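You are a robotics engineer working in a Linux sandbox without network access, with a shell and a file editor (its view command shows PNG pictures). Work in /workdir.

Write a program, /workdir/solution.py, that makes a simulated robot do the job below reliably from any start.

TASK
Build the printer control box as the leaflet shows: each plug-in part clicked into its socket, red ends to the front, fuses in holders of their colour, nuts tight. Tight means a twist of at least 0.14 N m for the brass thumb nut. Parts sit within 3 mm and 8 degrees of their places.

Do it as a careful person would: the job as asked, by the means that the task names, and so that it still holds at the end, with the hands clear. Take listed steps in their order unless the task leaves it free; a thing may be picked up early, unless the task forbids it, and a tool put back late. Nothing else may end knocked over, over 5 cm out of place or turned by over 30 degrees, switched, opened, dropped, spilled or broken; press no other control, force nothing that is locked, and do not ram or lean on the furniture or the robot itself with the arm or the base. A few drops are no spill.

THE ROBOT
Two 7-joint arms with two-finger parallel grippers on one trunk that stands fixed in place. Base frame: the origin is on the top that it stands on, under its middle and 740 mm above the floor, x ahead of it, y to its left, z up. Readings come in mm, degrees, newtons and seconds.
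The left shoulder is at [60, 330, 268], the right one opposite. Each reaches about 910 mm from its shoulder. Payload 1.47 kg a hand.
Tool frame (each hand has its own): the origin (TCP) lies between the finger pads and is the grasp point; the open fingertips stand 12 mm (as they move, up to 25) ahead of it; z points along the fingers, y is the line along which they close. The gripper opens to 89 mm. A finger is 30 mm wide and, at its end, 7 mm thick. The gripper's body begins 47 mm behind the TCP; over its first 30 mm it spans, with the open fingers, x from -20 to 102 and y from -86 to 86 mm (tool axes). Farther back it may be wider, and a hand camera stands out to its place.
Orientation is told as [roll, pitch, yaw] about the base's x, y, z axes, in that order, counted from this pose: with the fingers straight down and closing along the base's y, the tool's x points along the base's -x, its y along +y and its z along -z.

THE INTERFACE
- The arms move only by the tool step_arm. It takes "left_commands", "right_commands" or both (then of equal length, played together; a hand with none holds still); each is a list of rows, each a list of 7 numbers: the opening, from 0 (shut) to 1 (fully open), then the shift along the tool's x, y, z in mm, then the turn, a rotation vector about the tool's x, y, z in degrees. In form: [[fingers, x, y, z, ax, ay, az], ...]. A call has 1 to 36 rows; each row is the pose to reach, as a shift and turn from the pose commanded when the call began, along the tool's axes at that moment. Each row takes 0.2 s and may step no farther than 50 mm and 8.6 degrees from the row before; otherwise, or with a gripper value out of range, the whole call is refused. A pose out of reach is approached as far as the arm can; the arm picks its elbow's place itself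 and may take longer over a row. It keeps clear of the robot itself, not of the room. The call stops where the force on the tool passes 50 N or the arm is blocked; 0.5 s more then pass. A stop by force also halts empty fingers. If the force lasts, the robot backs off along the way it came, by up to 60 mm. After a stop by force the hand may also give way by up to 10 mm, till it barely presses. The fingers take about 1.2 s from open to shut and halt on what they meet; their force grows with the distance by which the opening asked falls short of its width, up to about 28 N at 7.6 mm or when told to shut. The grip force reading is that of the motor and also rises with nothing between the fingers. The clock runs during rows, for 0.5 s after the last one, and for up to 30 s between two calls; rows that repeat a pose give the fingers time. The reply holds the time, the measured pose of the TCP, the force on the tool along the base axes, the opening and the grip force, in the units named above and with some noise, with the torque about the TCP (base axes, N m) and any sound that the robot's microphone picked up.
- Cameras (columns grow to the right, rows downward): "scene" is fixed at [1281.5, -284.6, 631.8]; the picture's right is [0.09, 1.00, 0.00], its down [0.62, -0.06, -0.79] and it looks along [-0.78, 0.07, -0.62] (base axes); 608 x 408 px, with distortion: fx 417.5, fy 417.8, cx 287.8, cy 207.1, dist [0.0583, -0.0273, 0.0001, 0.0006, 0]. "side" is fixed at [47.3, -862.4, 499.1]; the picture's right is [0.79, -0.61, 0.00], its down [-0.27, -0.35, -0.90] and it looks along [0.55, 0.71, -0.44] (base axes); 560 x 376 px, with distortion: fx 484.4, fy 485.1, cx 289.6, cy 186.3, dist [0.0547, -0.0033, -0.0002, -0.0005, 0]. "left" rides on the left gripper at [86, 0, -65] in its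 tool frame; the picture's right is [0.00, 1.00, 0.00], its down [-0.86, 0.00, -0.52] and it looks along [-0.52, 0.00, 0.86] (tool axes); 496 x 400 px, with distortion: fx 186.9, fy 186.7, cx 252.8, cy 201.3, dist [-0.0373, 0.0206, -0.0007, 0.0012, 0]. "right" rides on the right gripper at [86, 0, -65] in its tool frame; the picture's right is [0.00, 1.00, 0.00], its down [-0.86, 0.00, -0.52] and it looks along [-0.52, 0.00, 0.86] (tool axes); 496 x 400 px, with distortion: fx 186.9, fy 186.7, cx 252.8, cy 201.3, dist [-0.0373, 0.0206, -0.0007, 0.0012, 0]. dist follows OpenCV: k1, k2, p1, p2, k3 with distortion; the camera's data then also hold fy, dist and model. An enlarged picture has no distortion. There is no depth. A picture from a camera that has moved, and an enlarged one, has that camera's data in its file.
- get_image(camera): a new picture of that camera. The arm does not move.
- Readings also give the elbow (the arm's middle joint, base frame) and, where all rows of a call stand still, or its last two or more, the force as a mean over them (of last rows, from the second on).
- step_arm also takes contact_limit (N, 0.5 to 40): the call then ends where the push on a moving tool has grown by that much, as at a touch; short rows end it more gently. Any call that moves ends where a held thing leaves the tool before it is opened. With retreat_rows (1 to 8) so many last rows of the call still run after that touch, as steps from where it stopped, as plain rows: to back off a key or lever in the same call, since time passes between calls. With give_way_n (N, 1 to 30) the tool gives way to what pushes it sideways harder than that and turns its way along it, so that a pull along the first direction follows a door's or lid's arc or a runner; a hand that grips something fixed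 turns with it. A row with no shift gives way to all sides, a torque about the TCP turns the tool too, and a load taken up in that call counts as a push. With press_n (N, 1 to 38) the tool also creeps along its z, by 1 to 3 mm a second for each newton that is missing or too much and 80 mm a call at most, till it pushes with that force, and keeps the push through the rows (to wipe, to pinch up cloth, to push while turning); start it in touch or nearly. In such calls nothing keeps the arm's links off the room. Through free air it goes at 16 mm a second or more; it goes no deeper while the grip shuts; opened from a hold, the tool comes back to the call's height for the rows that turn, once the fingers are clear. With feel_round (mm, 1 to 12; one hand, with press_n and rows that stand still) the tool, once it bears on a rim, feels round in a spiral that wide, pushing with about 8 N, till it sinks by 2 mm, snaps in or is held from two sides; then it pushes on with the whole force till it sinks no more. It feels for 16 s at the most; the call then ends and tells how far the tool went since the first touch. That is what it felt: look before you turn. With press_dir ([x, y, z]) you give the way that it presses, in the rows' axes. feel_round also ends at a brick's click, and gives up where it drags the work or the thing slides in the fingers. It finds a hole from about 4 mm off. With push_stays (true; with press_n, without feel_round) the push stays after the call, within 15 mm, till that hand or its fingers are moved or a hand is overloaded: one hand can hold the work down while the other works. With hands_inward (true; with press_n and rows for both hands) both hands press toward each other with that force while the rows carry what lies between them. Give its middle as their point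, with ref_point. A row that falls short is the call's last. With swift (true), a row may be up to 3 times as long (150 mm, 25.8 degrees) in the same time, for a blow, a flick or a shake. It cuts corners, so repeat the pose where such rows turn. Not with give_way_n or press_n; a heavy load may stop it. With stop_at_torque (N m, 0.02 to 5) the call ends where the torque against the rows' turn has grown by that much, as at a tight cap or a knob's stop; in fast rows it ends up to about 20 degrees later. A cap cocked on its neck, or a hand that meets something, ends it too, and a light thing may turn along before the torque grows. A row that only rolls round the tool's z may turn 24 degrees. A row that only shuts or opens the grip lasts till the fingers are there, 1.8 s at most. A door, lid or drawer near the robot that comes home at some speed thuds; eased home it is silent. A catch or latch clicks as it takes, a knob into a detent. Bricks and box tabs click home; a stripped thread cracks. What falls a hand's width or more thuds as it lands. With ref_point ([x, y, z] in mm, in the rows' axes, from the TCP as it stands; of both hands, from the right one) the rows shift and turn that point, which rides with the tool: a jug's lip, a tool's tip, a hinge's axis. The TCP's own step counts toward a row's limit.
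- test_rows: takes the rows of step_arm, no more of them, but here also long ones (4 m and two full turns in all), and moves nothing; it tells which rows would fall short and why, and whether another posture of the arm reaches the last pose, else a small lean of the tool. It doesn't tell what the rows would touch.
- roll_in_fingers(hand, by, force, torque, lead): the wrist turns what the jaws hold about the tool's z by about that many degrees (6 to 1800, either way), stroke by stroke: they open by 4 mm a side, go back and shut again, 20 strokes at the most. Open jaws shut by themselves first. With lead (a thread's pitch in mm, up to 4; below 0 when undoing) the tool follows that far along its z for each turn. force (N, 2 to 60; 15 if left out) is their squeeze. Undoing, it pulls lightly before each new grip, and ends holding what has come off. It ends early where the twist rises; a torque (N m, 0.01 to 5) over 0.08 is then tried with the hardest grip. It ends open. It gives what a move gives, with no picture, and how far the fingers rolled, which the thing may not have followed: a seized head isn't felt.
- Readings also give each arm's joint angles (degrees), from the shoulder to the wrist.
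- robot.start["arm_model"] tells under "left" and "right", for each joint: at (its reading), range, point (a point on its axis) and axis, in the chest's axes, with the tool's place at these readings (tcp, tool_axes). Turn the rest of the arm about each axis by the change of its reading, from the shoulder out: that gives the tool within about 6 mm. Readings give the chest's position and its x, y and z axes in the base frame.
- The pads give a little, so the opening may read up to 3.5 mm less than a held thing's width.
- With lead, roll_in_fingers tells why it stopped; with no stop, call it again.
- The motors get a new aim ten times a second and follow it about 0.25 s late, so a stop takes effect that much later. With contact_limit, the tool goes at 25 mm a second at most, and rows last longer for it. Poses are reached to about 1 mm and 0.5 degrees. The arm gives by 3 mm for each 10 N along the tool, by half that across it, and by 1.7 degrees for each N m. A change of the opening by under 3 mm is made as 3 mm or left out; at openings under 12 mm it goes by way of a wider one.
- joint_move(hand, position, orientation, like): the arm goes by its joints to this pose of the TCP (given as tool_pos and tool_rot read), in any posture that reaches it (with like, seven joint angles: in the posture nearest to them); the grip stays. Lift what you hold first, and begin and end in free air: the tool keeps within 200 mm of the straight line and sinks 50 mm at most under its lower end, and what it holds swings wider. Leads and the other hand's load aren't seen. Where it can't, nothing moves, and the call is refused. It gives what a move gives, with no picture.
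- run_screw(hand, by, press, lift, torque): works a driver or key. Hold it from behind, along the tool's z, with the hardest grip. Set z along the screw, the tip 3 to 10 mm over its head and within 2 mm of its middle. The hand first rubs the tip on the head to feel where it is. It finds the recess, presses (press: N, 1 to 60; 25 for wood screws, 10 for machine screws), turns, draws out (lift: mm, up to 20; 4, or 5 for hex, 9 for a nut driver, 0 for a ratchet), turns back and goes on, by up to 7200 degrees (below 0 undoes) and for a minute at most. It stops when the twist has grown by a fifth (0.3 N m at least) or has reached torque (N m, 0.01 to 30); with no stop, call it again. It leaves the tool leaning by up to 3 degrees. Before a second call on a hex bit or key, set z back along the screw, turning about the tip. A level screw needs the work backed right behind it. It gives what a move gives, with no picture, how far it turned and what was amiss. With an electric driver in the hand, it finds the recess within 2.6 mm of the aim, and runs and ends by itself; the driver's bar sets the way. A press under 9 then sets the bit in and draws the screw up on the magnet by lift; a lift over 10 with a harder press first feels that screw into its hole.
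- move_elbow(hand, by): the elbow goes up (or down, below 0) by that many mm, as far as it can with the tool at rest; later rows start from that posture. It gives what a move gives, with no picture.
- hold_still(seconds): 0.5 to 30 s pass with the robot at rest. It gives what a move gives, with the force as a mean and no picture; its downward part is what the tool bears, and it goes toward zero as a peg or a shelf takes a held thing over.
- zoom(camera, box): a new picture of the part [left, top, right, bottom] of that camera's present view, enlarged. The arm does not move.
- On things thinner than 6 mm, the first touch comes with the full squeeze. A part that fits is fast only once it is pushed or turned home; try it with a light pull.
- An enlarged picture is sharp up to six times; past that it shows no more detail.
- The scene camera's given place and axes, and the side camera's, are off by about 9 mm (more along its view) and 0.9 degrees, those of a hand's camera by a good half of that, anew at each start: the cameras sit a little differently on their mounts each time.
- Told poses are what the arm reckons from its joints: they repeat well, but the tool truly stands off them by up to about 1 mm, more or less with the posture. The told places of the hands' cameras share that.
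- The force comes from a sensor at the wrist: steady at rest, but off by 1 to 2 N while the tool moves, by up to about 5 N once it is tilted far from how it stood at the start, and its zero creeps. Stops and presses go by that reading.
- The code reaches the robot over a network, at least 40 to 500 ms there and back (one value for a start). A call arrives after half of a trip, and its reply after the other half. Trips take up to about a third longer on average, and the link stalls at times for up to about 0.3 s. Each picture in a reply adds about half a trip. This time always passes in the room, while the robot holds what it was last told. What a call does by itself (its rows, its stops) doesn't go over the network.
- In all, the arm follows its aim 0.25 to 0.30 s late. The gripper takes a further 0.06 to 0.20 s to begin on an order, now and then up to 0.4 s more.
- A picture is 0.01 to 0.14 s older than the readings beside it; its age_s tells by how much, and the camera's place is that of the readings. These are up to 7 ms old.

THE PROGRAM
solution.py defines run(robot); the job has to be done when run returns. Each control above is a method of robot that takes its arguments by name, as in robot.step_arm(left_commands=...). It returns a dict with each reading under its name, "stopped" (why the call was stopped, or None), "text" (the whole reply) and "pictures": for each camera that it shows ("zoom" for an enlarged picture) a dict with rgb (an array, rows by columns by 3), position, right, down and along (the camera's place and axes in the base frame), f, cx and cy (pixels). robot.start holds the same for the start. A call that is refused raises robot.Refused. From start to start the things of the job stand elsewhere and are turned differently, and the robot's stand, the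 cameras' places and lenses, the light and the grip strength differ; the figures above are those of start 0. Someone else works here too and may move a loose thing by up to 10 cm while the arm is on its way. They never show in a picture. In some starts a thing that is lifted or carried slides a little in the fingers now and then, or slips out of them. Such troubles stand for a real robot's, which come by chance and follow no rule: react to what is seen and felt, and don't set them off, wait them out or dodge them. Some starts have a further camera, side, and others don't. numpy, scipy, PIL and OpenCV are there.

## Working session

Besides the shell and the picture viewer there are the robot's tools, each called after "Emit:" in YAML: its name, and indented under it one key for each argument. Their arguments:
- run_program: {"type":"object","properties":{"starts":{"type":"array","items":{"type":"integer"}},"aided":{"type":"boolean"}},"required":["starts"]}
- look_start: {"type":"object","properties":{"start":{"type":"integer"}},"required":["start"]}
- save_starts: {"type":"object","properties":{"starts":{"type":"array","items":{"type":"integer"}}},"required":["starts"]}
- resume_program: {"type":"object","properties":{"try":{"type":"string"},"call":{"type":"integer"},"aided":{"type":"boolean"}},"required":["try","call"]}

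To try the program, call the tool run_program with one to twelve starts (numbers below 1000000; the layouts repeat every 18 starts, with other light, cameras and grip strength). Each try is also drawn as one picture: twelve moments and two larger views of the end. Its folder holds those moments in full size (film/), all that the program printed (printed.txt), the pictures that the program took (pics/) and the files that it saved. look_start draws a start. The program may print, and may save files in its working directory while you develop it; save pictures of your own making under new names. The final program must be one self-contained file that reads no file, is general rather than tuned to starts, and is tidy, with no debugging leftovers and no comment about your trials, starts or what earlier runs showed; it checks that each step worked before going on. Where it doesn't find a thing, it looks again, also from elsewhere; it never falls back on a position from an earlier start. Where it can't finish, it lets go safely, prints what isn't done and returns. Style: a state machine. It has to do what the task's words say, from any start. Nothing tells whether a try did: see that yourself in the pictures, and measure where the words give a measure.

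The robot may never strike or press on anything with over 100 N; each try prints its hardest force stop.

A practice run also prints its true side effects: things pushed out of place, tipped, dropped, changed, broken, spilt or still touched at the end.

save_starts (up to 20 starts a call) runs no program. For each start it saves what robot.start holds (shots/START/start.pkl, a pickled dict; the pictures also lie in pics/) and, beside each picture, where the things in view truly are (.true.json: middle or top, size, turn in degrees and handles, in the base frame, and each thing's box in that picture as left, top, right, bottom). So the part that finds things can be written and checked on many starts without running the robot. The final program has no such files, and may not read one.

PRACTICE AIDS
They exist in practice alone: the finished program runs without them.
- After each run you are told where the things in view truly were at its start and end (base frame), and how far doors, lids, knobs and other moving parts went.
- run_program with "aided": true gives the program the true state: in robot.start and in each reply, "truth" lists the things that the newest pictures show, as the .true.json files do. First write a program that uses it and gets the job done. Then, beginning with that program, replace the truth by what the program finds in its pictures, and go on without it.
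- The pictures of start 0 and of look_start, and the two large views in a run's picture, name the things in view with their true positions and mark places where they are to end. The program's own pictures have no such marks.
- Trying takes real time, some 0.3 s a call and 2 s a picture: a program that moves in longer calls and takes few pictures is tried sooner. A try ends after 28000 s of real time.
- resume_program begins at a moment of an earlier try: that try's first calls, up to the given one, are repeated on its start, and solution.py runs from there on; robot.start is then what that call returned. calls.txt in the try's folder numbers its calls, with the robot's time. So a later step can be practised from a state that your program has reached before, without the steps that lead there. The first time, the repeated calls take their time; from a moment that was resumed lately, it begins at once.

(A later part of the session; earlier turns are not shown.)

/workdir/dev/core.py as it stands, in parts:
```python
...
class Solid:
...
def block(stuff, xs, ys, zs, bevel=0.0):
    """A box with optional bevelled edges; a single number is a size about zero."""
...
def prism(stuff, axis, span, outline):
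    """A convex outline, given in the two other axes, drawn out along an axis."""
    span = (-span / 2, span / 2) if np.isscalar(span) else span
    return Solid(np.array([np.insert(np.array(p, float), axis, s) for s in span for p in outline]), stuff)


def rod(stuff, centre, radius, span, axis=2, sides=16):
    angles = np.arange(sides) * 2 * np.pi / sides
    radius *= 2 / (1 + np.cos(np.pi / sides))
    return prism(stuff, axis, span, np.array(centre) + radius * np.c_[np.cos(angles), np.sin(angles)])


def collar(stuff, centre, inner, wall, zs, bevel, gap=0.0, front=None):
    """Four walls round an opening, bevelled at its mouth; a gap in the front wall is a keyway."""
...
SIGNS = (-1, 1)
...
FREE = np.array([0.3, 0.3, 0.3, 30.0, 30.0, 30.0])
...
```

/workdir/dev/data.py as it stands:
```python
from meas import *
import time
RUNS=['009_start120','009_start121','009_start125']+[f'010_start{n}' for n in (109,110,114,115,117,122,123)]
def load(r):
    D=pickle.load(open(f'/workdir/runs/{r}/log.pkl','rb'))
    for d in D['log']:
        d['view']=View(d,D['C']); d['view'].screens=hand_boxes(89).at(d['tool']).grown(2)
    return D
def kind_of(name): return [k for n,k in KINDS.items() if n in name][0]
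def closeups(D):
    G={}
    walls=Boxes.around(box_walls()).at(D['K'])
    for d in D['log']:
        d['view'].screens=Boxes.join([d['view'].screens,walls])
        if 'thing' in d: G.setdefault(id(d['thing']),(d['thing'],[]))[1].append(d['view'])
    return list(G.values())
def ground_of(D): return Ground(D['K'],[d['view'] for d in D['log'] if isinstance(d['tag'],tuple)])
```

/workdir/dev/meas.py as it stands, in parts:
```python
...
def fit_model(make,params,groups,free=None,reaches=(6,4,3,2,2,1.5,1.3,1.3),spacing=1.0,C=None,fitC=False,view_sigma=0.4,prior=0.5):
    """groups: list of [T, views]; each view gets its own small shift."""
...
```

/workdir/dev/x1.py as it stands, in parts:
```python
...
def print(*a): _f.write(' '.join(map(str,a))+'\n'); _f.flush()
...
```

View /tmp/m.png

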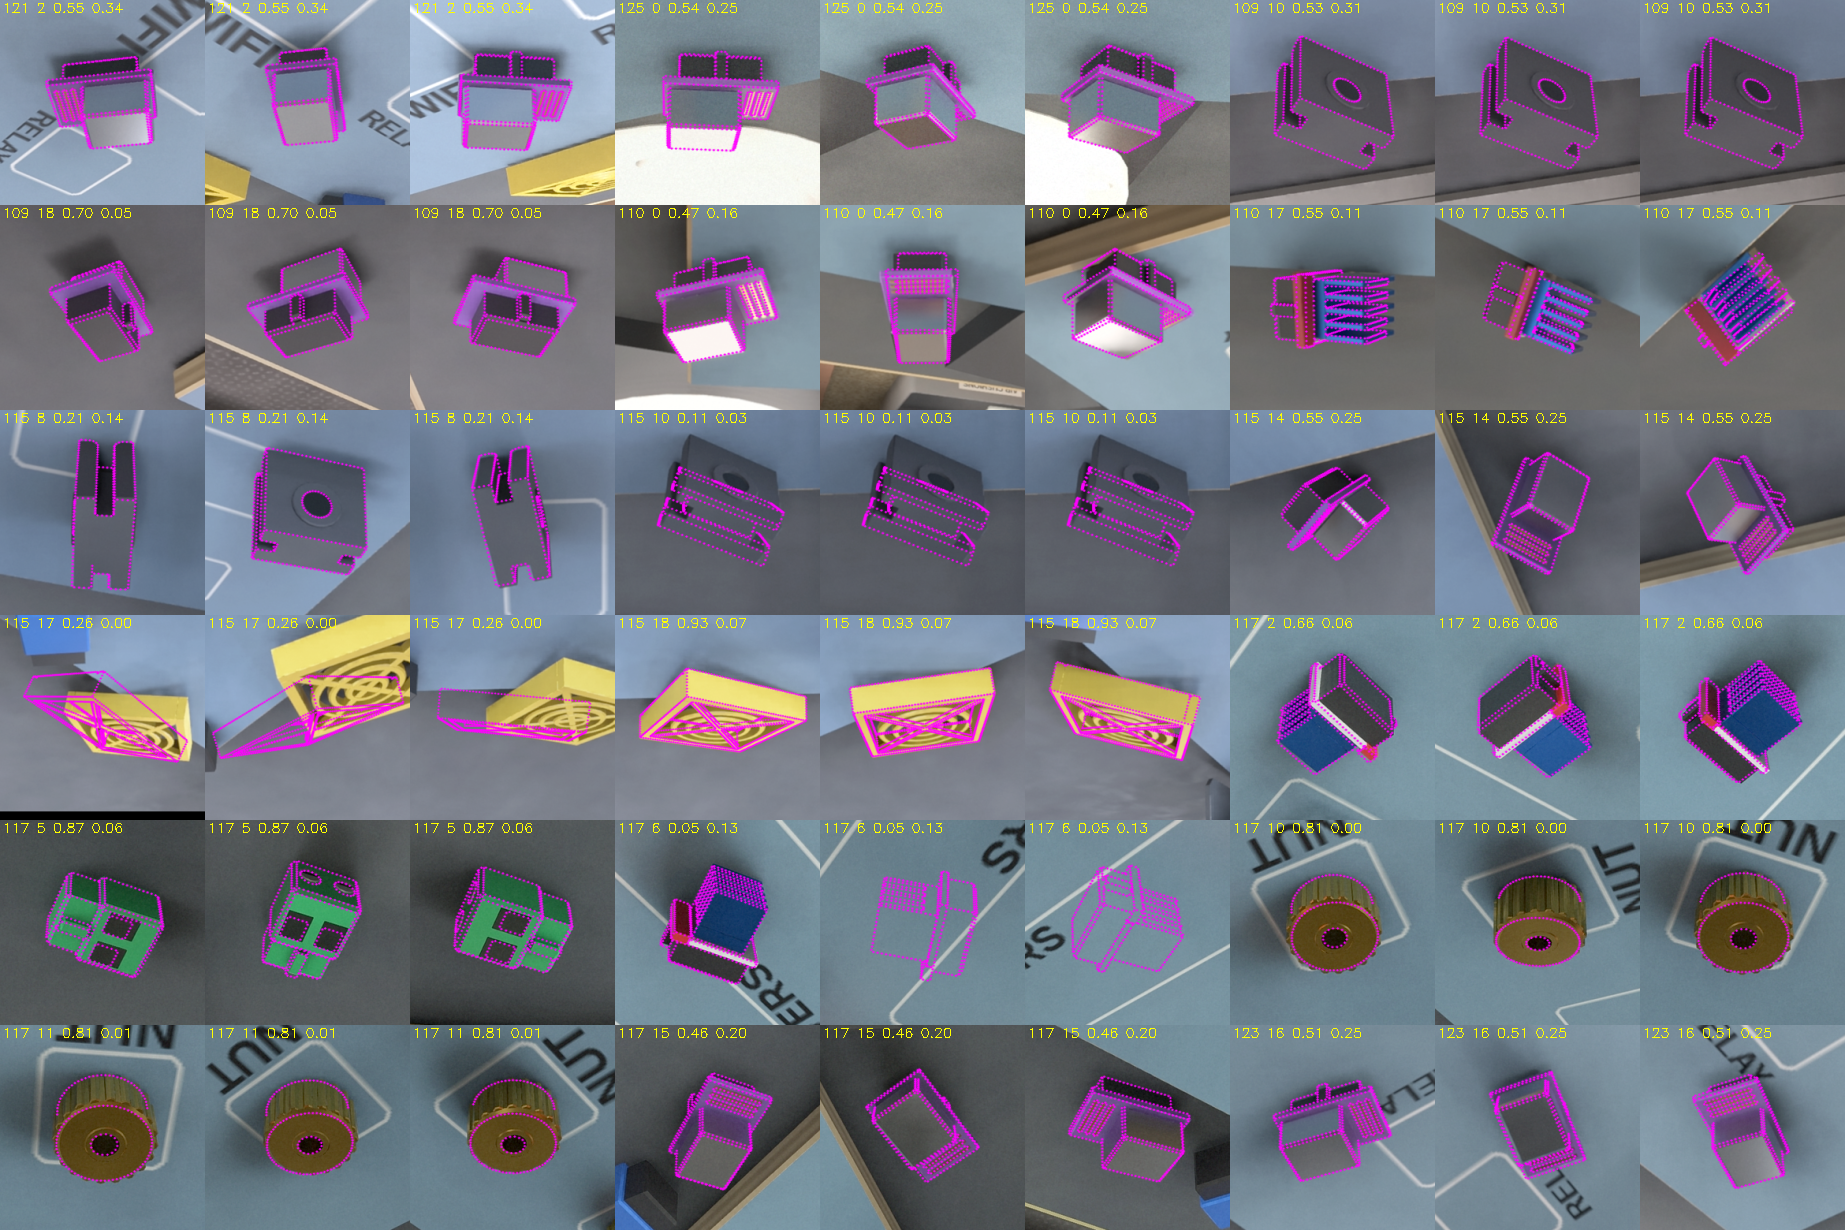

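```bash
cd /workdir && cat > dev/s3.py <<'E'
from data import *
R=pickle.load(open('/tmp/s1.pkl','rb'))
def plug2(stuff,w,d,h,kw=0,kd=0,kz=0,ch=.7):
    corners = [(sx * (w / 2 - inset), sy * (d / 2 - inset), z) for sx in SIGNS for sy in SIGNS for inset, z in ((ch, 0), (0, ch), (0, h + 0.4))]
    return [Solid(np.array(corners), stuff)] + ([block(stuff, kw, (-d / 2 - kd, -d / 2), (kz, h))] if kw else [])
M={}
M['driver']=(lambda pw,pd,h,kw,kd,W,yb,yf,yr,t,tr,sw,sd,zb,H,ft:plug2('black',pw,pd,h,kw,kd,.6)+[block("blue", (x - ft/2, x + ft/2), sd, (zb, H)) for x in np.linspace(-1, 1, 5)*(sw-ft)/2]+[block("white", W, (yr, yb), (h, t)), block("red", W, (yf, yr), (h, tr)), block("blue", sw, sd, (t, zb))],
  dict(pw=13,pd=18,h=7,kw=2.4,kd=2,W=15.2,yb=10.2,yf=-11,yr=-7,t=8.6,tr=9.2,sw=12.9,sd=12.9,zb=11.8,H=21.8,ft=1.2))
M['terminal']=(lambda pw,pd,h,kw,kd,W,D,H,b,sx,sr,sh,mx,mw,m0,m1:plug2('green',pw,pd,h,kw,kd,.6)+[block('green',W,D,(h,H),b)]+[rod("metal", (x, 0), sr, (20, sh)) for x in (-sx, sx)]+[block("black", (x - mw, x + mw), (-D/2-.1, -5), (m0, m1)) for x in (-mx, mx)],
  dict(pw=13,pd=9,h=7,kw=2.4,kd=2,W=15,D=12,H=21,b=.8,sx=3.8,sr=2.3,sh=21.2,mx=3.8,mw=2.2,m0=9.5,m1=14.5))
M['relay']=(lambda pw,pd,h,W,D,H,b:plug2('black',pw,pd,h)+[block('blue',W,D,(h,H),b)],dict(pw=16,pd=12,h=7,W=19,D=15,H=22,b=.8))
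M['wifi']=(lambda pw,pd,h,kw,kd,W,D,t,c0,c1,cd,H,tx,tp,tw,tl:plug2('black',pw,pd,h,kw,kd,.6)+[block("brass", (x - tw, x + tw), tl, (8, t+.05)) for x in (tx-tp,tx,tx+tp)]+[block("purple", W, D, (h, t)), block("metal", (c0, c1), cd, (8, H), 0.5)],
  dict(pw=18,pd=11,h=7,kw=2.4,kd=2,W=24.8,D=16,t=8.6,c0=-4.4,c1=11.4,cd=13.2,H=17.5,tx=-8.5,tp=2,tw=.5,tl=12))
M['fuse']=(lambda W,D,h,H,b,bt,by,bw:[block('red', W, D, (h, H), b)] + [block("metal", bt, (y - bw, y + bw), (0, 7.9)) for y in (-by, by)],dict(W=5.4,D=19,h=7,H=20,b=.8,bt=.8,by=4.7,bw=2.6))
M['grommet']=(lambda W,D,H,g,wd,wz,hz,hr:[prism("black", 1, D, [(s * x, z) for x, z in [(g, H), (W, H), (W, 0), (g+1.35, 0), (g, 1.4)]]) for s in SIGNS]+[block("black", 2*g, wd, (wz, H)), rod("black", (0, hz), hr, 2*W+.6, axis=0)],dict(W=6,D=23.6,H=22,g=1.85,wd=15.4,wz=4.5,hz=13,hr=3.5))
M['nut']=(lambda r,H,hr:[rod("brass", (0, 0), r, (0, H), sides=24), rod("black", (0, 0), hr, (-0.05, H+.05))],dict(r=9.8,H=11,hr=2.75))
M['guard']=(lambda i,w,H:collar("yellow", (0, 0), (i,i), w, (H, 0), 0.8),dict(i=40.6,w=3.2,H=9))
groups={k:[] for k in M}
for run in RUNS:
    D=load(run); cl=closeups(D)
    for r in R:
        k=r['kind'].split()[-1]
        if r['run']==run and k in M and r['s']>(.45 if k=='wifi' else .6) and sum(g[3]==run for g in groups[k])<2:
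            for v in cl[r['i']][1]: v.C=D['C']
            groups[k].append([r['T'],cl[r['i']][1],FREE,run])
for k,(f,p) in M.items():
    import io,contextlib
    with contextlib.redirect_stdout(io.StringIO()) as o: fit_model(f,p,groups[k],reaches=(2.5,2,2,1.5,1.5,1.3,1.3,1.3),prior=300)
    print(k,len(groups[k]),o.getvalue().split('\n')[-2])
E
export OMP_NUM_THREADS=2; python3 -W ignore dev/s3.py
```

```text
driver 20 pw=12.96, pd=17.91, h=6.86, kw=2.72, kd=1.90, W=15.01, yb=10.30, yf=-10.85, yr=-6.98, t=8.62, tr=9.09, sw=12.98, sd=12.71, zb=11.93, H=21.78, ft=1.38
terminal 20 pw=13.03, pd=8.99, h=6.93, kw=2.56, kd=1.63, W=15.05, D=12.05, H=20.99, b=0.82, sx=3.83, sr=1.88, sh=20.95, mx=3.78, mw=2.63, m0=9.44, m1=14.52
relay 10 pw=16.00, pd=11.89, h=6.87, W=19.09, D=15.05, H=21.98, b=0.63
wifi 10 pw=17.99, pd=10.99, h=6.89, kw=2.49, kd=1.86, W=24.84, D=15.78, t=8.63, c0=-4.45, c1=11.51, cd=12.98, H=17.37, tx=-8.98, tp=2.00, tw=0.48, tl=12.21
fuse 20 W=5.48, D=19.05, h=6.65, H=19.98, b=0.83, bt=0.09, by=4.59, bw=2.62
grommet 12 W=6.00, D=23.62, H=21.63, g=1.86, wd=15.32, wz=4.50, hz=12.60, hr=3.11
nut 10 r=9.49, H=12.53, hr=2.78
guard 7 i=40.46, w=3.28, H=8.95
```

```bash
cd /workdir && ls -la . src dev && wc -l src/*.py
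```

```text
.:
total 84
drwxr-xr-x  8 agent agent  4096 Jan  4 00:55 .
drwxr-xr-x 22 root  root   4096 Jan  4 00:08 ..
drwxr-xr-x  2 agent agent  4096 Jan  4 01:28 dev
drwxr-xr-x  2 agent agent  4096 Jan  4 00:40 pics
drwxr-xr-x 30 agent agent  4096 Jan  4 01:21 runs
drwxr-xr-x 27 agent agent  4096 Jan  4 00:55 shots
-rw-r--r--  1 agent agent 48563 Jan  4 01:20 solution.py
drwxr-xr-x  2 agent agent  4096 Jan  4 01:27 src
drwxr-xr-x  3 agent agent  4096 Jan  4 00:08 start0

dev:
total 180
drwxr-xr-x 2 agent agent  4096 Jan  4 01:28 .
drwxr-xr-x 8 agent agent  4096 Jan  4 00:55 ..
-rw-r--r-- 1 agent agent   278 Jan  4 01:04 C0.pkl
-rw-r--r-- 1 agent agent   393 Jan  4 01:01 build.py
-rw-r--r-- 1 agent agent 57614 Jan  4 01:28 core.py
-rw-r--r-- 1 agent agent   788 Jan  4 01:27 data.py
-rw-r--r-- 1 agent agent   589 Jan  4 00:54 k0.py
-rw-r--r-- 1 agent agent  2445 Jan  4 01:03 m_board.py
-rw-r--r-- 1 agent agent  1953 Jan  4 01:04 m_box.py
-rw-r--r-- 1 agent agent  1470 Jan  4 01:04 m_box2.py
-rw-r--r-- 1 agent agent  4708 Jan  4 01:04 m_parts.py
-rw-r--r-- 1 agent agent  3435 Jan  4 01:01 meas.py
-rw-r--r-- 1 agent agent   597 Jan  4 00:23 mont.py
-rw-r--r-- 1 agent agent   888 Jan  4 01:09 r0.py
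-rw-r--r-- 1 agent agent   729 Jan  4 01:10 r1.py
-rw-r--r-- 1 agent agent   719 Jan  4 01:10 r2.py
-rw-r--r-- 1 agent agent   238 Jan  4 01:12 r3.py
-rw-r--r-- 1 agent agent   563 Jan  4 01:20 r4.py
-rw-r--r-- 1 agent agent   455 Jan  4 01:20 r5.py
-rw-r--r-- 1 agent agent   947 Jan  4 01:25 r6.py
-rw-r--r-- 1 agent agent  1577 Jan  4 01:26 r7.py
-rw-r--r-- 1 agent agent  1188 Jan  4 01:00 rect.py
-rw-r--r-- 1 agent agent  2056 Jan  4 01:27 s1.py
-rw-r--r-- 1 agent agent   651 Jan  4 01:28 s2.py
-rw-r--r-- 1 agent agent  2931 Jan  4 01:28 s3.py
-rw-r--r-- 1 agent agent  7713 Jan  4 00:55 t1.py
-rw-r--r-- 1 agent agent  5876 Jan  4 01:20 x1.py
-rw-r--r-- 1 agent agent  2177 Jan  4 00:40 xlib.py

src:
total 88
drwxr-xr-x 2 agent agent 4096 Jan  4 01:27 .
drwxr-xr-x 8 agent agent 4096 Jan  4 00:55 ..
-rw-r--r-- 1 agent agent 2557 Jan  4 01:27 a_base.py
-rw-r--r-- 1 agent agent 4742 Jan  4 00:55 b_kin.py
-rw-r--r-- 1 agent agent 7728 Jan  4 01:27 c_shapes.py
-rw-r--r-- 1 agent agent 5470 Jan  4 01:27 d_models.py
-rw-r--r-- 1 agent agent 6478 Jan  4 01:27 e_vision.py
-rw-r--r-- 1 agent agent 3953 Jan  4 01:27 f_colour.py
-rw-r--r-- 1 agent agent 4934 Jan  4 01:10 g_boxes.py
-rw-r--r-- 1 agent agent 1258 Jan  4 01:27 g_kinds.py
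-rw-r--r-- 1 agent agent 8311 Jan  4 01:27 h_search.py
-rw-r--r-- 1 agent agent 8327 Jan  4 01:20 j_arm.py
-rw-r--r-- 1 agent agent 3858 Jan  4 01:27 k_find.py
   96 src/a_base.py
   83 src/b_kin.py
  148 src/c_shapes.py
  114 src/d_models.py
  136 src/e_vision.py
   76 src/f_colour.py
   95 src/g_boxes.py
   30 src/g_kinds.py
  145 src/h_search.py
  160 src/j_arm.py
   69 src/k_find.py
 1152 total
```

```bash
cd /workdir && cat src/a_base.py src/b_kin.py src/c_shapes.py src/d_models.py
```

```text
import itertools
from dataclasses import dataclass, field
from functools import cached_property

import cv2
import numpy as np
from scipy import ndimage
from scipy.optimize import least_squares
from scipy.spatial import ConvexHull
from scipy.spatial.transform import Rotation

# ----------------------------------------------------------------------------
# Poses: 4 x 4 matrices, millimetres and degrees
# ----------------------------------------------------------------------------
EX, EY, EZ = np.eye(3)
DOWN = np.diag([-1.0, 1.0, -1.0])  # the tool's axes at roll = pitch = yaw = 0


def turn(axis, degrees):
    return Rotation.from_rotvec(np.asarray(axis, float) * np.radians(degrees)).as_matrix()


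def pose(position=(0, 0, 0), axes=None):
    result = np.eye(4)
    result[:3, 3] = position
    if axes is not None:
        result[:3, :3] = axes
    return result


def inverse(T):
    return pose(-T[:3, :3].T @ T[:3, 3], T[:3, :3].T)


def apply(T, points):
    return np.asarray(points, float) @ T[:3, :3].T + T[:3, 3]


def shifted(T, offset):
    """T moved by an offset given in the base frame."""
    return pose(T[:3, 3] + offset, T[:3, :3])


def unit(v):
    return v / max(np.linalg.norm(v), 1e-9)


def turn_vector(axes):
    return Rotation.from_matrix(axes).as_rotvec(degrees=True)


def angle_between(A, B):
    cosine = (np.sum(A[:3, :3] * B[:3, :3]) - 1) / 2
    return np.degrees(np.arccos(np.clip(cosine, -1, 1)))


def distance(A, B):
    return np.linalg.norm(A[:3, 3] - B[:3, 3])


def heading(v):
    return np.degrees(np.arctan2(v[1], v[0]))


def tilt_of(T):
    return np.degrees(np.arccos(np.clip(T[2, 2], -1, 1)))


def swing(a, b):
    """The smallest turn that takes direction a to direction b."""
    a, b = unit(np.asarray(a, float)), unit(np.asarray(b, float))
    axis = np.cross(a, b)
    if np.linalg.norm(axis) < 1e-6:
        axis = np.cross(a, EX if abs(a[0]) < 0.9 else EY)
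    return turn(unit(axis), np.degrees(np.arccos(np.clip(a @ b, -1, 1))))


def between(A, B, share):
    step = turn_vector(A[:3, :3].T @ B[:3, :3])
    return pose(A[:3, 3] + share * (B[:3, 3] - A[:3, 3]), A[:3, :3] @ turn(step, share))


def nudge(step):
    """The pose for a small step: three shifts, then a turn vector in radians."""
    return pose(step[:3], Rotation.from_rotvec(step[3:6]).as_matrix())


def grid(xs, ys, z=0.0):
    x, y = np.meshgrid(xs, ys)
    return np.stack([x, y, np.broadcast_to(z, x.shape)], -1)


class Setback(Exception):
    """A step did not work out; the state machine decides what follows."""


# ----------------------------------------------------------------------------
# Arm kinematics
# ----------------------------------------------------------------------------
class Kinematics:
    """Forward and inverse kinematics of one arm, for many postures at once."""

    def __init__(self, start, side):
        model = start["arm_model"][side]
        self.limits = np.array(model["range"], float)
        self.points, self.axes = np.zeros((7, 3)), np.zeros((7, 3))
        back = pose(start["chest position"], np.array(start["chest axes"]).T)
        for i, (point, axis, at) in enumerate(zip(model["point"], model["axis"], model["at"])):
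            axis = unit(np.array(axis))
            self.points[i], self.axes[i] = apply(back, point), back[:3, :3] @ axis
            undo = turn(axis, -at)
            back = back @ pose(point - undo @ point, undo)
        self.tool_at_zero = back @ pose(model["tcp"], np.array(model["tool_axes"]).T)
        self.shoulder = self.points[0]
        self.cross = np.array([np.cross(np.eye(3), axis) for axis in self.axes])
        self.cross2 = self.cross @ self.cross

    def chain(self, joints):
        """Joint points, joint axes and tool poses for rows of joint angles."""
        angles = np.radians(np.atleast_2d(joints))[:, :, None, None]
        turns = np.eye(3) + np.sin(angles) * self.cross + (1 - np.cos(angles)) * self.cross2
        count = len(turns)
        points, axes = np.empty((count, 7, 3)), np.empty((count, 7, 3))
        R, at = np.broadcast_to(np.eye(3), (count, 3, 3)), self.points[0]
        for i in range(7):
            at = at + R @ (self.points[i] - self.points[max(i - 1, 0)])
            points[:, i], axes[:, i] = at, R @ self.axes[i]
            R = R @ turns[:, i]
        tools = np.tile(np.eye(4), (count, 1, 1))
        tools[:, :3, :3] = R @ self.tool_at_zero[:3, :3]
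        tools[:, :3, 3] = at + R @ (self.tool_at_zero[:3, 3] - self.points[6])
        return points, axes, tools

    def elbow_up(self, goals):
        """First guesses: the arm in an upright plane, its elbow on top."""
        goals = np.asarray(goals)
        flange = goals[:, :3, 3] - 247 * goals[:, :3, 2] - self.shoulder
        out = np.maximum(np.hypot(flange[:, 0], flange[:, 1]) - 70, 150)
        span = np.minimum(np.hypot(out, flange[:, 2]), 630)
        bearing = np.arctan2(flange[:, 1], flange[:, 0])
        upper, fore = 297.7, 351.2
        joints = np.zeros((len(goals), 7))
        joints[:, 0] = np.degrees(bearing) * np.sign(self.axes[0][2])
        rise = np.arctan2(flange[:, 2], out) + np.arccos((upper**2 + span**2 - fore**2) / (2 * upper * span))
        joints[:, 1] = 79.8 - np.degrees(rise)
        joints[:, 3] = 202.9 - np.degrees(np.arccos((upper**2 + fore**2 - span**2) / (2 * upper * fore)))
        outward = goals[:, 0, 2] * np.cos(bearing) + goals[:, 1, 2] * np.sin(bearing)
        pitch = np.degrees(np.arctan2(outward, goals[:, 2, 2])) % 360
        joints[:, 5] = pitch - joints[:, 1] - joints[:, 3]
        tools = self.chain(joints)[2]
        roll = np.arctan2(np.sum(goals[:, :3, 0] * tools[:, :3, 1], 1), np.sum(goals[:, :3, 0] * tools[:, :3, 0], 1))
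        joints[:, 6] = np.degrees(roll) * np.sign(self.axes[6] @ self.tool_at_zero[:3, 2])
        return joints

    def solve(self, goals, seeds=None, rounds=22, margin=6.0):
        """Joint angles for each goal, and whether they reach it."""
        goals = np.asarray(goals).reshape(-1, 4, 4)
        fresh = seeds is None
        joints = self.elbow_up(goals) if fresh else np.array(np.broadcast_to(seeds, (len(goals), 7)), float)
        low, high = self.limits[:, 0] + margin, self.limits[:, 1] - margin
        for k in range(rounds + 1):
            points, axes, tools = self.chain(joints)
            slip = Rotation.from_matrix(goals[:, :3, :3] @ tools[:, :3, :3].transpose(0, 2, 1)).as_rotvec()
            error = np.hstack([(goals[:, :3, 3] - tools[:, :3, 3]) / 300, slip])
            size = np.linalg.norm(error, axis=1)
            if k == rounds or (size.max() < 2e-4 and not fresh):
                break
            J = np.concatenate([np.cross(axes, tools[:, None, :3, 3] - points) / 300, axes], 2)
            gram = J.transpose(0, 2, 1) @ J + (1e-4 + 0.03 * size)[:, None, None] * np.eye(6)
            step = np.degrees(J @ np.linalg.solve(gram, error[:, :, None]))[:, :, 0]
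            joints += step * np.minimum(1, 25 / (np.abs(step).max(1, keepdims=True) + 1e-9))
            if fresh and k < rounds // 3:
                joints[:, 6] = (joints[:, 6] + 180) % 360 - 180
                joints[:, :6] = np.clip(joints[:, :6], low[:6], high[:6])
            else:
                joints = np.clip(joints, low, high)
        return joints, size < 2e-3


# ----------------------------------------------------------------------------
# Shapes: unions of convex solids, with points on their edges and faces
# ----------------------------------------------------------------------------
@dataclass
class Solid:
    corners: np.ndarray
    stuff: str


def block(stuff, xs, ys, zs, bevel=0.0):
    """A box with optional bevelled edges; a single number is a size about zero."""
    spans = np.array([(-s / 2, s / 2) if np.isscalar(s) else s for s in (xs, ys, zs)], float)
    corners = np.array(list(itertools.product(*spans)))
    if bevel:
        inward = bevel * np.sign(spans.mean(1) - corners)
        corners = np.vstack([corners + inward * (1 - axis) for axis in np.eye(3)])
    return Solid(corners, stuff)


def prism(stuff, axis, span, outline):
    """A convex outline, given in the two other axes, drawn out along an axis."""
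    span = (-span / 2, span / 2) if np.isscalar(span) else span
    return Solid(np.array([np.insert(np.array(p, float), axis, s) for s in span for p in outline]), stuff)


def rod(stuff, centre, radius, span, axis=2, sides=16):
    angles = np.arange(sides) * 2 * np.pi / sides
    radius *= 2 / (1 + np.cos(np.pi / sides))
    return prism(stuff, axis, span, np.array(centre) + radius * np.c_[np.cos(angles), np.sin(angles)])


def collar(stuff, centre, inner, wall, zs, bevel, gap=0.0, front=None):
    """Four walls round an opening, bevelled at its mouth; a gap in the front wall is a keyway."""
    (x, y), (a, b), (z0, z1) = centre, np.array(inner) / 2, zs

    def profile(at, half, sign):
        steps = [(0, z0), (wall, z0), (wall, z1), (bevel, z1), (0, z1 - bevel * np.sign(z1 - z0))]
        return [(at + sign * (half + d), z) for d, z in steps]

    walls = [prism(stuff, 1, (y - b - wall, y + b + wall), profile(x, a, sign)) for sign in (-1, 1)]
    walls.append(prism(stuff, 0, (x - a, x + a), profile(y, b, 1)))
    spans = [(x - a, x - gap / 2), (x + gap / 2, x + a)] if gap else [(x - a, x + a)]
    return walls + [prism(front or stuff, 0, span, profile(y, b, -1)) for span in spans]


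def face_planes(corners):
    planes = []
    for plane in ConvexHull(corners).equations:
        if not planes or np.max(np.array(planes)[:, :3] @ plane[:3]) < 0.99999:
            planes.append(plane)
    return np.array(planes)


def evenly(weights, count):
    """Indices drawn at even steps, each in proportion to its weight."""
    return np.searchsorted(np.cumsum(weights), (np.arange(count) + 0.5) * np.sum(weights) / max(count, 1))


class Shape:
    """What a thing looks like: its solids, and points along the edges that can show."""

    def __init__(self, solids, spacing=1.5):
        self.solids = solids
        self.faces = [face_planes(solid.corners) for solid in solids]
        self.planes = np.vstack(self.faces).astype(np.float32)
        self.first_plane = np.cumsum([0] + [len(f) for f in self.faces[:-1]])
        corners = np.vstack([solid.corners for solid in solids])
        self.hull = corners[ConvexHull(corners).vertices]
        self.low, self.high = corners.min(0), corners.max(0)
        self.middle = (self.low + self.high) / 2
        self.radius = np.linalg.norm(self.hull - self.middle, axis=1).max()
        self.stuffs, self.spacing = sorted({solid.stuff for solid in solids}), spacing
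        self._sample_edges(spacing)
        self._sample_faces(self.radius / 14)

    def inside(self, points):
        """For each point and each solid, whether the point lies in it."""
        depth = points.astype(np.float32) @ self.planes[:, :3].T + self.planes[:, 3]
        return np.maximum.reduceat(depth, self.first_plane, axis=1) < 0

    def _sample_edges(self, spacing):
        rows = []
        for index, (solid, planes) in enumerate(zip(self.solids, self.faces)):
            on = np.abs(solid.corners @ planes[:, :3].T + planes[:, 3]) < 1e-4
            for f, g in zip(*np.nonzero(np.triu(on.T.astype(int) @ on, 1) == 2)):
                a, b = solid.corners[on[:, f] & on[:, g]]
                length = np.linalg.norm(b - a)
                count = int(length / spacing + 0.7)
                rows += [[*(a + (b - a) * (k + 0.5) / count), *((b - a) / length), *planes[f, :3], *planes[g, :3], index]
                         for k in range(count)]
        rows = np.array(rows)
        points, first, second = rows[:, :3], rows[:, 6:9], rows[:, 9:12]
        stuffs = np.array([solid.stuff for solid in self.solids])
        alike = stuffs[rows[:, 12].astype(int), None] == stuffs
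        bend = np.sum(first * second, 1, keepdims=True)
        over = [self.inside(points + 0.06 * n - 0.12 * (m - bend * n)) for n, m in ((first, second), (second, first))]
        past = [self.inside(points - 0.02 * n + 0.12 * (m - bend * n)) for n, m in ((first, second), (second, first))]
        covered = self.inside(points + 0.06 * (first + second)).any(1)
        flush = ~covered & ((past[0] & alike).any(1) | (past[1] & alike).any(1))
        keep = ~flush & ~(over[0].any(1) & over[1].any(1))
        self.edge_points, self.edge_ways = points[keep], rows[keep, 3:6]
        self.edge_normals = np.stack([first[keep], second[keep]])
        self.edge_soft = bend[keep, 0] > 0.9
        self.edge_solid = rows[keep, 12].astype(int)

    def _sample_faces(self, spacing):
        points, normals, stuffs = [], [], []
        for solid in self.solids:
            hull = ConvexHull(solid.corners)
            a, b, c = solid.corners[hull.simplices].transpose(1, 0, 2)
            areas = np.linalg.norm(np.cross(b - a, c - a), axis=1) / 2
            chosen = evenly(areas, round(areas.sum() / spacing**2))
            u, v = (np.arange(len(chosen))[:, None] * step % 1 for step in (0.7549, 0.5698))
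            points.append(a[chosen] + np.sqrt(u) * ((b - a)[chosen] + v * (c - b)[chosen]))
            normals.append(hull.equations[chosen, :3])
            stuffs += [self.stuffs.index(solid.stuff)] * len(chosen)
        points, normals = np.vstack(points), np.vstack(normals)
        bare = ~self.inside(points + 0.02 * normals).any(1)
        self.face_points, self.face_normals, self.face_stuffs = points[bare], normals[bare], np.array(stuffs)[bare]
        self.face_area = spacing**2

    def hides(self, points, eye, grow=-0.03):
        """Whether the shape lies between each point and the eye (all in the shape's frame)."""
        start = points.astype(np.float32) @ self.planes[:, :3].T + (self.planes[:, 3] - np.float32(grow))
        end = self.planes[:, :3] @ eye.astype(np.float32) + (self.planes[:, 3] - np.float32(grow))
        with np.errstate(divide="ignore", invalid="ignore"):
            crossing = start / (start - end)
        entering = start >= end
        enter = np.maximum.reduceat(np.where(entering, crossing, 0), self.first_plane, axis=1)
        leave = np.minimum.reduceat(np.where(entering, 1, crossing), self.first_plane, axis=1)
        return (np.maximum(enter, 0) < np.minimum(leave, 1)).any(1)

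    def seen_faces(self, eye):
        """The face points that an eye sees, and the area that each stands for."""
        sight = eye - self.face_points
        facing = np.sum(self.face_normals * sight, 1) / np.linalg.norm(sight, axis=1)
        chosen = np.nonzero(facing > 0)[0]
        chosen = chosen[~self.hides(self.face_points[chosen], eye, -0.01)]
        return chosen, facing[chosen] * self.face_area

    def seen_edges(self, eye):
        sight = eye - self.edge_points
        sight /= np.linalg.norm(sight, axis=1, keepdims=True)
        facing = np.sum(self.edge_normals * sight, 2) > 0
        chosen = np.nonzero(np.where(self.edge_soft, facing[0] != facing[1], facing.any(0)))[0]
        return chosen[~self.hides(self.edge_points[chosen], eye)]


# ----------------------------------------------------------------------------
# The kit: its parts, and their places as the leaflet shows them.
# Every part's frame has its origin under its foot, z up and -y to the front.
# ----------------------------------------------------------------------------
SIGNS = (-1, 1)
BOARD = np.array([(-370.0, -130.0), (370.0, 170.0)])  # the kit board's corners, from the box's middle
BOARD_THICKNESS = 12.0
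PCB_TOP = 1.6
PLUG_HEIGHT = 7.0
PINS = [(62, -40), (-62, -40), (-62, 40), (62, 28)]
STUDS = [(-79, 36), (79, -36)]
DRIVER_SOCKETS = [(x, 27) for x in (-46, -23, 0, 23, 46)]
TERMINAL_SOCKETS = [(x, -33) for x in (-43, -19, 5)]
RELAY_SOCKET, WIFI_SOCKET = (44, -3), (-46, -3)
FUSE_SOCKETS = {"yellow": (48, -31), "red": (29, -31)}


def plug(stuff, width, depth, keyed=False):
    corners = [(sx * (width / 2 - inset), sy * (depth / 2 - inset), z)
               for sx in SIGNS for sy in SIGNS for inset, z in ((0.7, 0), (0, 0.7), (0, PLUG_HEIGHT + 0.4))]
    key = [block(stuff, 2.4, (-depth / 2 - 2, -depth / 2), (0.6, PLUG_HEIGHT))] if keyed else []
    return [Solid(np.array(corners), stuff)] + key


def driver_solids():
    fins = [block("blue", (x - 0.6, x + 0.6), 12.9, (11.8, 21.8)) for x in np.linspace(-5.85, 5.85, 5)]
    return plug("black", 13, 18, True) + fins + [
        block("white", 15.2, (-7, 10.2), (7, 8.6)), block("red", 15.2, (-11, -7), (7, 9.2)), block("blue", 12.9, 12.9, (8.6, 11.8))]


def terminal_solids():
    screws = [rod("metal", (x, 0), 2.3, (20, 21.2)) for x in (-3.8, 3.8)]
    mouths = [block("black", (x - 2.2, x + 2.2), (-6.1, -5), (9.5, 14.5)) for x in (-3.8, 3.8)]
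    return plug("green", 13, 9, True) + [block("green", 15, 12, (7, 21), 0.8)] + screws + mouths


def relay_solids():
    return plug("black", 16, 12) + [block("blue", 19, 15, (7, 22), 0.8)]


def wifi_solids():
    tracks = [block("brass", (x - 0.5, x + 0.5), 12, (8, 8.65)) for x in (-10.5, -8.5, -6.5)]
    return plug("black", 18, 11, True) + tracks + [
        block("purple", 24.8, 16, (7, 8.6)), block("metal", (-4.4, 11.4), 13.2, (8, 17.5), 0.5)]


def fuse_solids(colour):
    return [block(colour, 5.4, 19, (7, 20), 0.8)] + [block("metal", 0.8, (y - 2.6, y + 2.6), (0, 7.5)) for y in (-4.7, 4.7)]


def grommet_solids():
    outline = [(1.85, 22), (6, 22), (6, 0), (3.2, 0), (1.85, 1.4)]
    flanges = [prism("black", 1, 23.6, [(sign * x, z) for x, z in outline]) for sign in SIGNS]
    return flanges + [block("black", 3.7, 15.4, (4.5, 22)), rod("black", (0, 13), 3.5, 12.6, axis=0)]


def fan_solids():
    outline = [(sx * x, sy * y) for sx in SIGNS for sy in SIGNS for x, y in ((20, 18), (18, 20))]
    marks = [rod("metal", (16 * sx, 16 * sy), 1.4, (19, 20.05)) for sx in SIGNS for sy in SIGNS]
    return marks + [prism("black", 2, (0, 20), outline), rod("white", (0, 0), 7.7, (19, 20.2), sides=24),
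                    rod("black", (0, 0), 18.4, (19, 20.1), sides=32)]


def guard_solids():
    bars = [prism("yellow", 2, (7.4, 8.95), [(sign * x, y) for x, y in ((-21, -19.9), (-19.9, -21), (21, 19.9), (19.9, 21))])
            for sign in SIGNS]
    return collar("yellow", (0, 0), (40.6, 40.6), 3.2, (9, 0), 0.8) + bars


def nut_solids():
    return [rod("brass", (0, 0), 9.8, (0, 11), sides=24), rod("black", (0, 0), 2.75, (-0.05, 11.05))]


def lid_solids():
    skirts = [block("grey", 173, sorted((52 * sign, 55 * sign)), (0, 30)) for sign in SIGNS]
    holes = [rod("hole", stud, 3.5, (32, 33.05)) for stud in STUDS] + [rod("hole", (0, 0), 17.5, (32, 33.05), sides=24)]
    return [block("grey", 180, 110, (30, 33))] + skirts + holes + collar("grey", (0, 0), (40.6, 40.6), 3.1, (33, 43), 1.2)


def mainboard_solids():
    zs = (PCB_TOP, PCB_TOP + 6)
    solids = [block("green", 136, 92, (0, PCB_TOP)), block("metal", 36, (-9, 3), (PCB_TOP, 5))]
    solids += [block("metal", (x - 1, x + 1), (-9, 3), (5, 21.6)) for x in np.linspace(-17, 17, 9)]
    solids += collar("blue", RELAY_SOCKET, (16.6, 12.6), 2.1, zs, 0.8) + collar("purple", WIFI_SOCKET, (18.6, 11.6), 2.1, zs, 0.8, 4)
    for at in DRIVER_SOCKETS:
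        solids += collar("black", at, (13.6, 18.6), 2.1, zs, 0.8, 4, "red")
    for at in TERMINAL_SOCKETS:
        solids += collar("green", at, (13.6, 9.6), 2.1, zs, 0.8, 4)
    for colour, at in FUSE_SOCKETS.items():
        solids += collar(colour, at, (4.2, 16), 2.1, (PCB_TOP, PCB_TOP + 6.5), 0.8)
    for at in PINS:
        solids += [rod("brass", at, 4, (1, PCB_TOP + 0.04)), rod("hole", at, 2.35, (1, PCB_TOP + 0.08))]
    return solids


def box_walls():
    walls = []
    for sign in SIGNS:
        xs, notch = sorted((87 * sign, 90 * sign)), 12 * sign
        walls += [block("orange", 174, sorted((52 * sign, 55 * sign)), (0, 16)), block("orange", xs, (notch - 8, notch + 8), (0, 28))]
        walls += [prism("orange", 0, xs, [(55 * u, 0), (55 * u, 46), (notch + 10 * u, 46), (notch + 8 * u, 44), (notch + 8 * u, 0)])
                  for u in SIGNS]
        walls += [block("black", 195.2, sorted((55 * sign, 62.6 * sign)), (0, 3.9)),
                  block("black", sorted((90 * sign, 97.6 * sign)), 110, (0, 3.9))]
    for stud in STUDS:
        walls += [rod("orange", stud, 7, (4, 46)), rod("metal", stud, 2.5, (46, 61))]
    return walls + [block("orange", 174, 104, (0, 4))]


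def box_bosses():
    return ([rod("orange", at, 4.5, (4, 10)) for at in PINS + [(20, 0), (-20, 0), (62, 41)]]
            + [rod("orange", at, 1.9, (10, 16)) for at in PINS])
```

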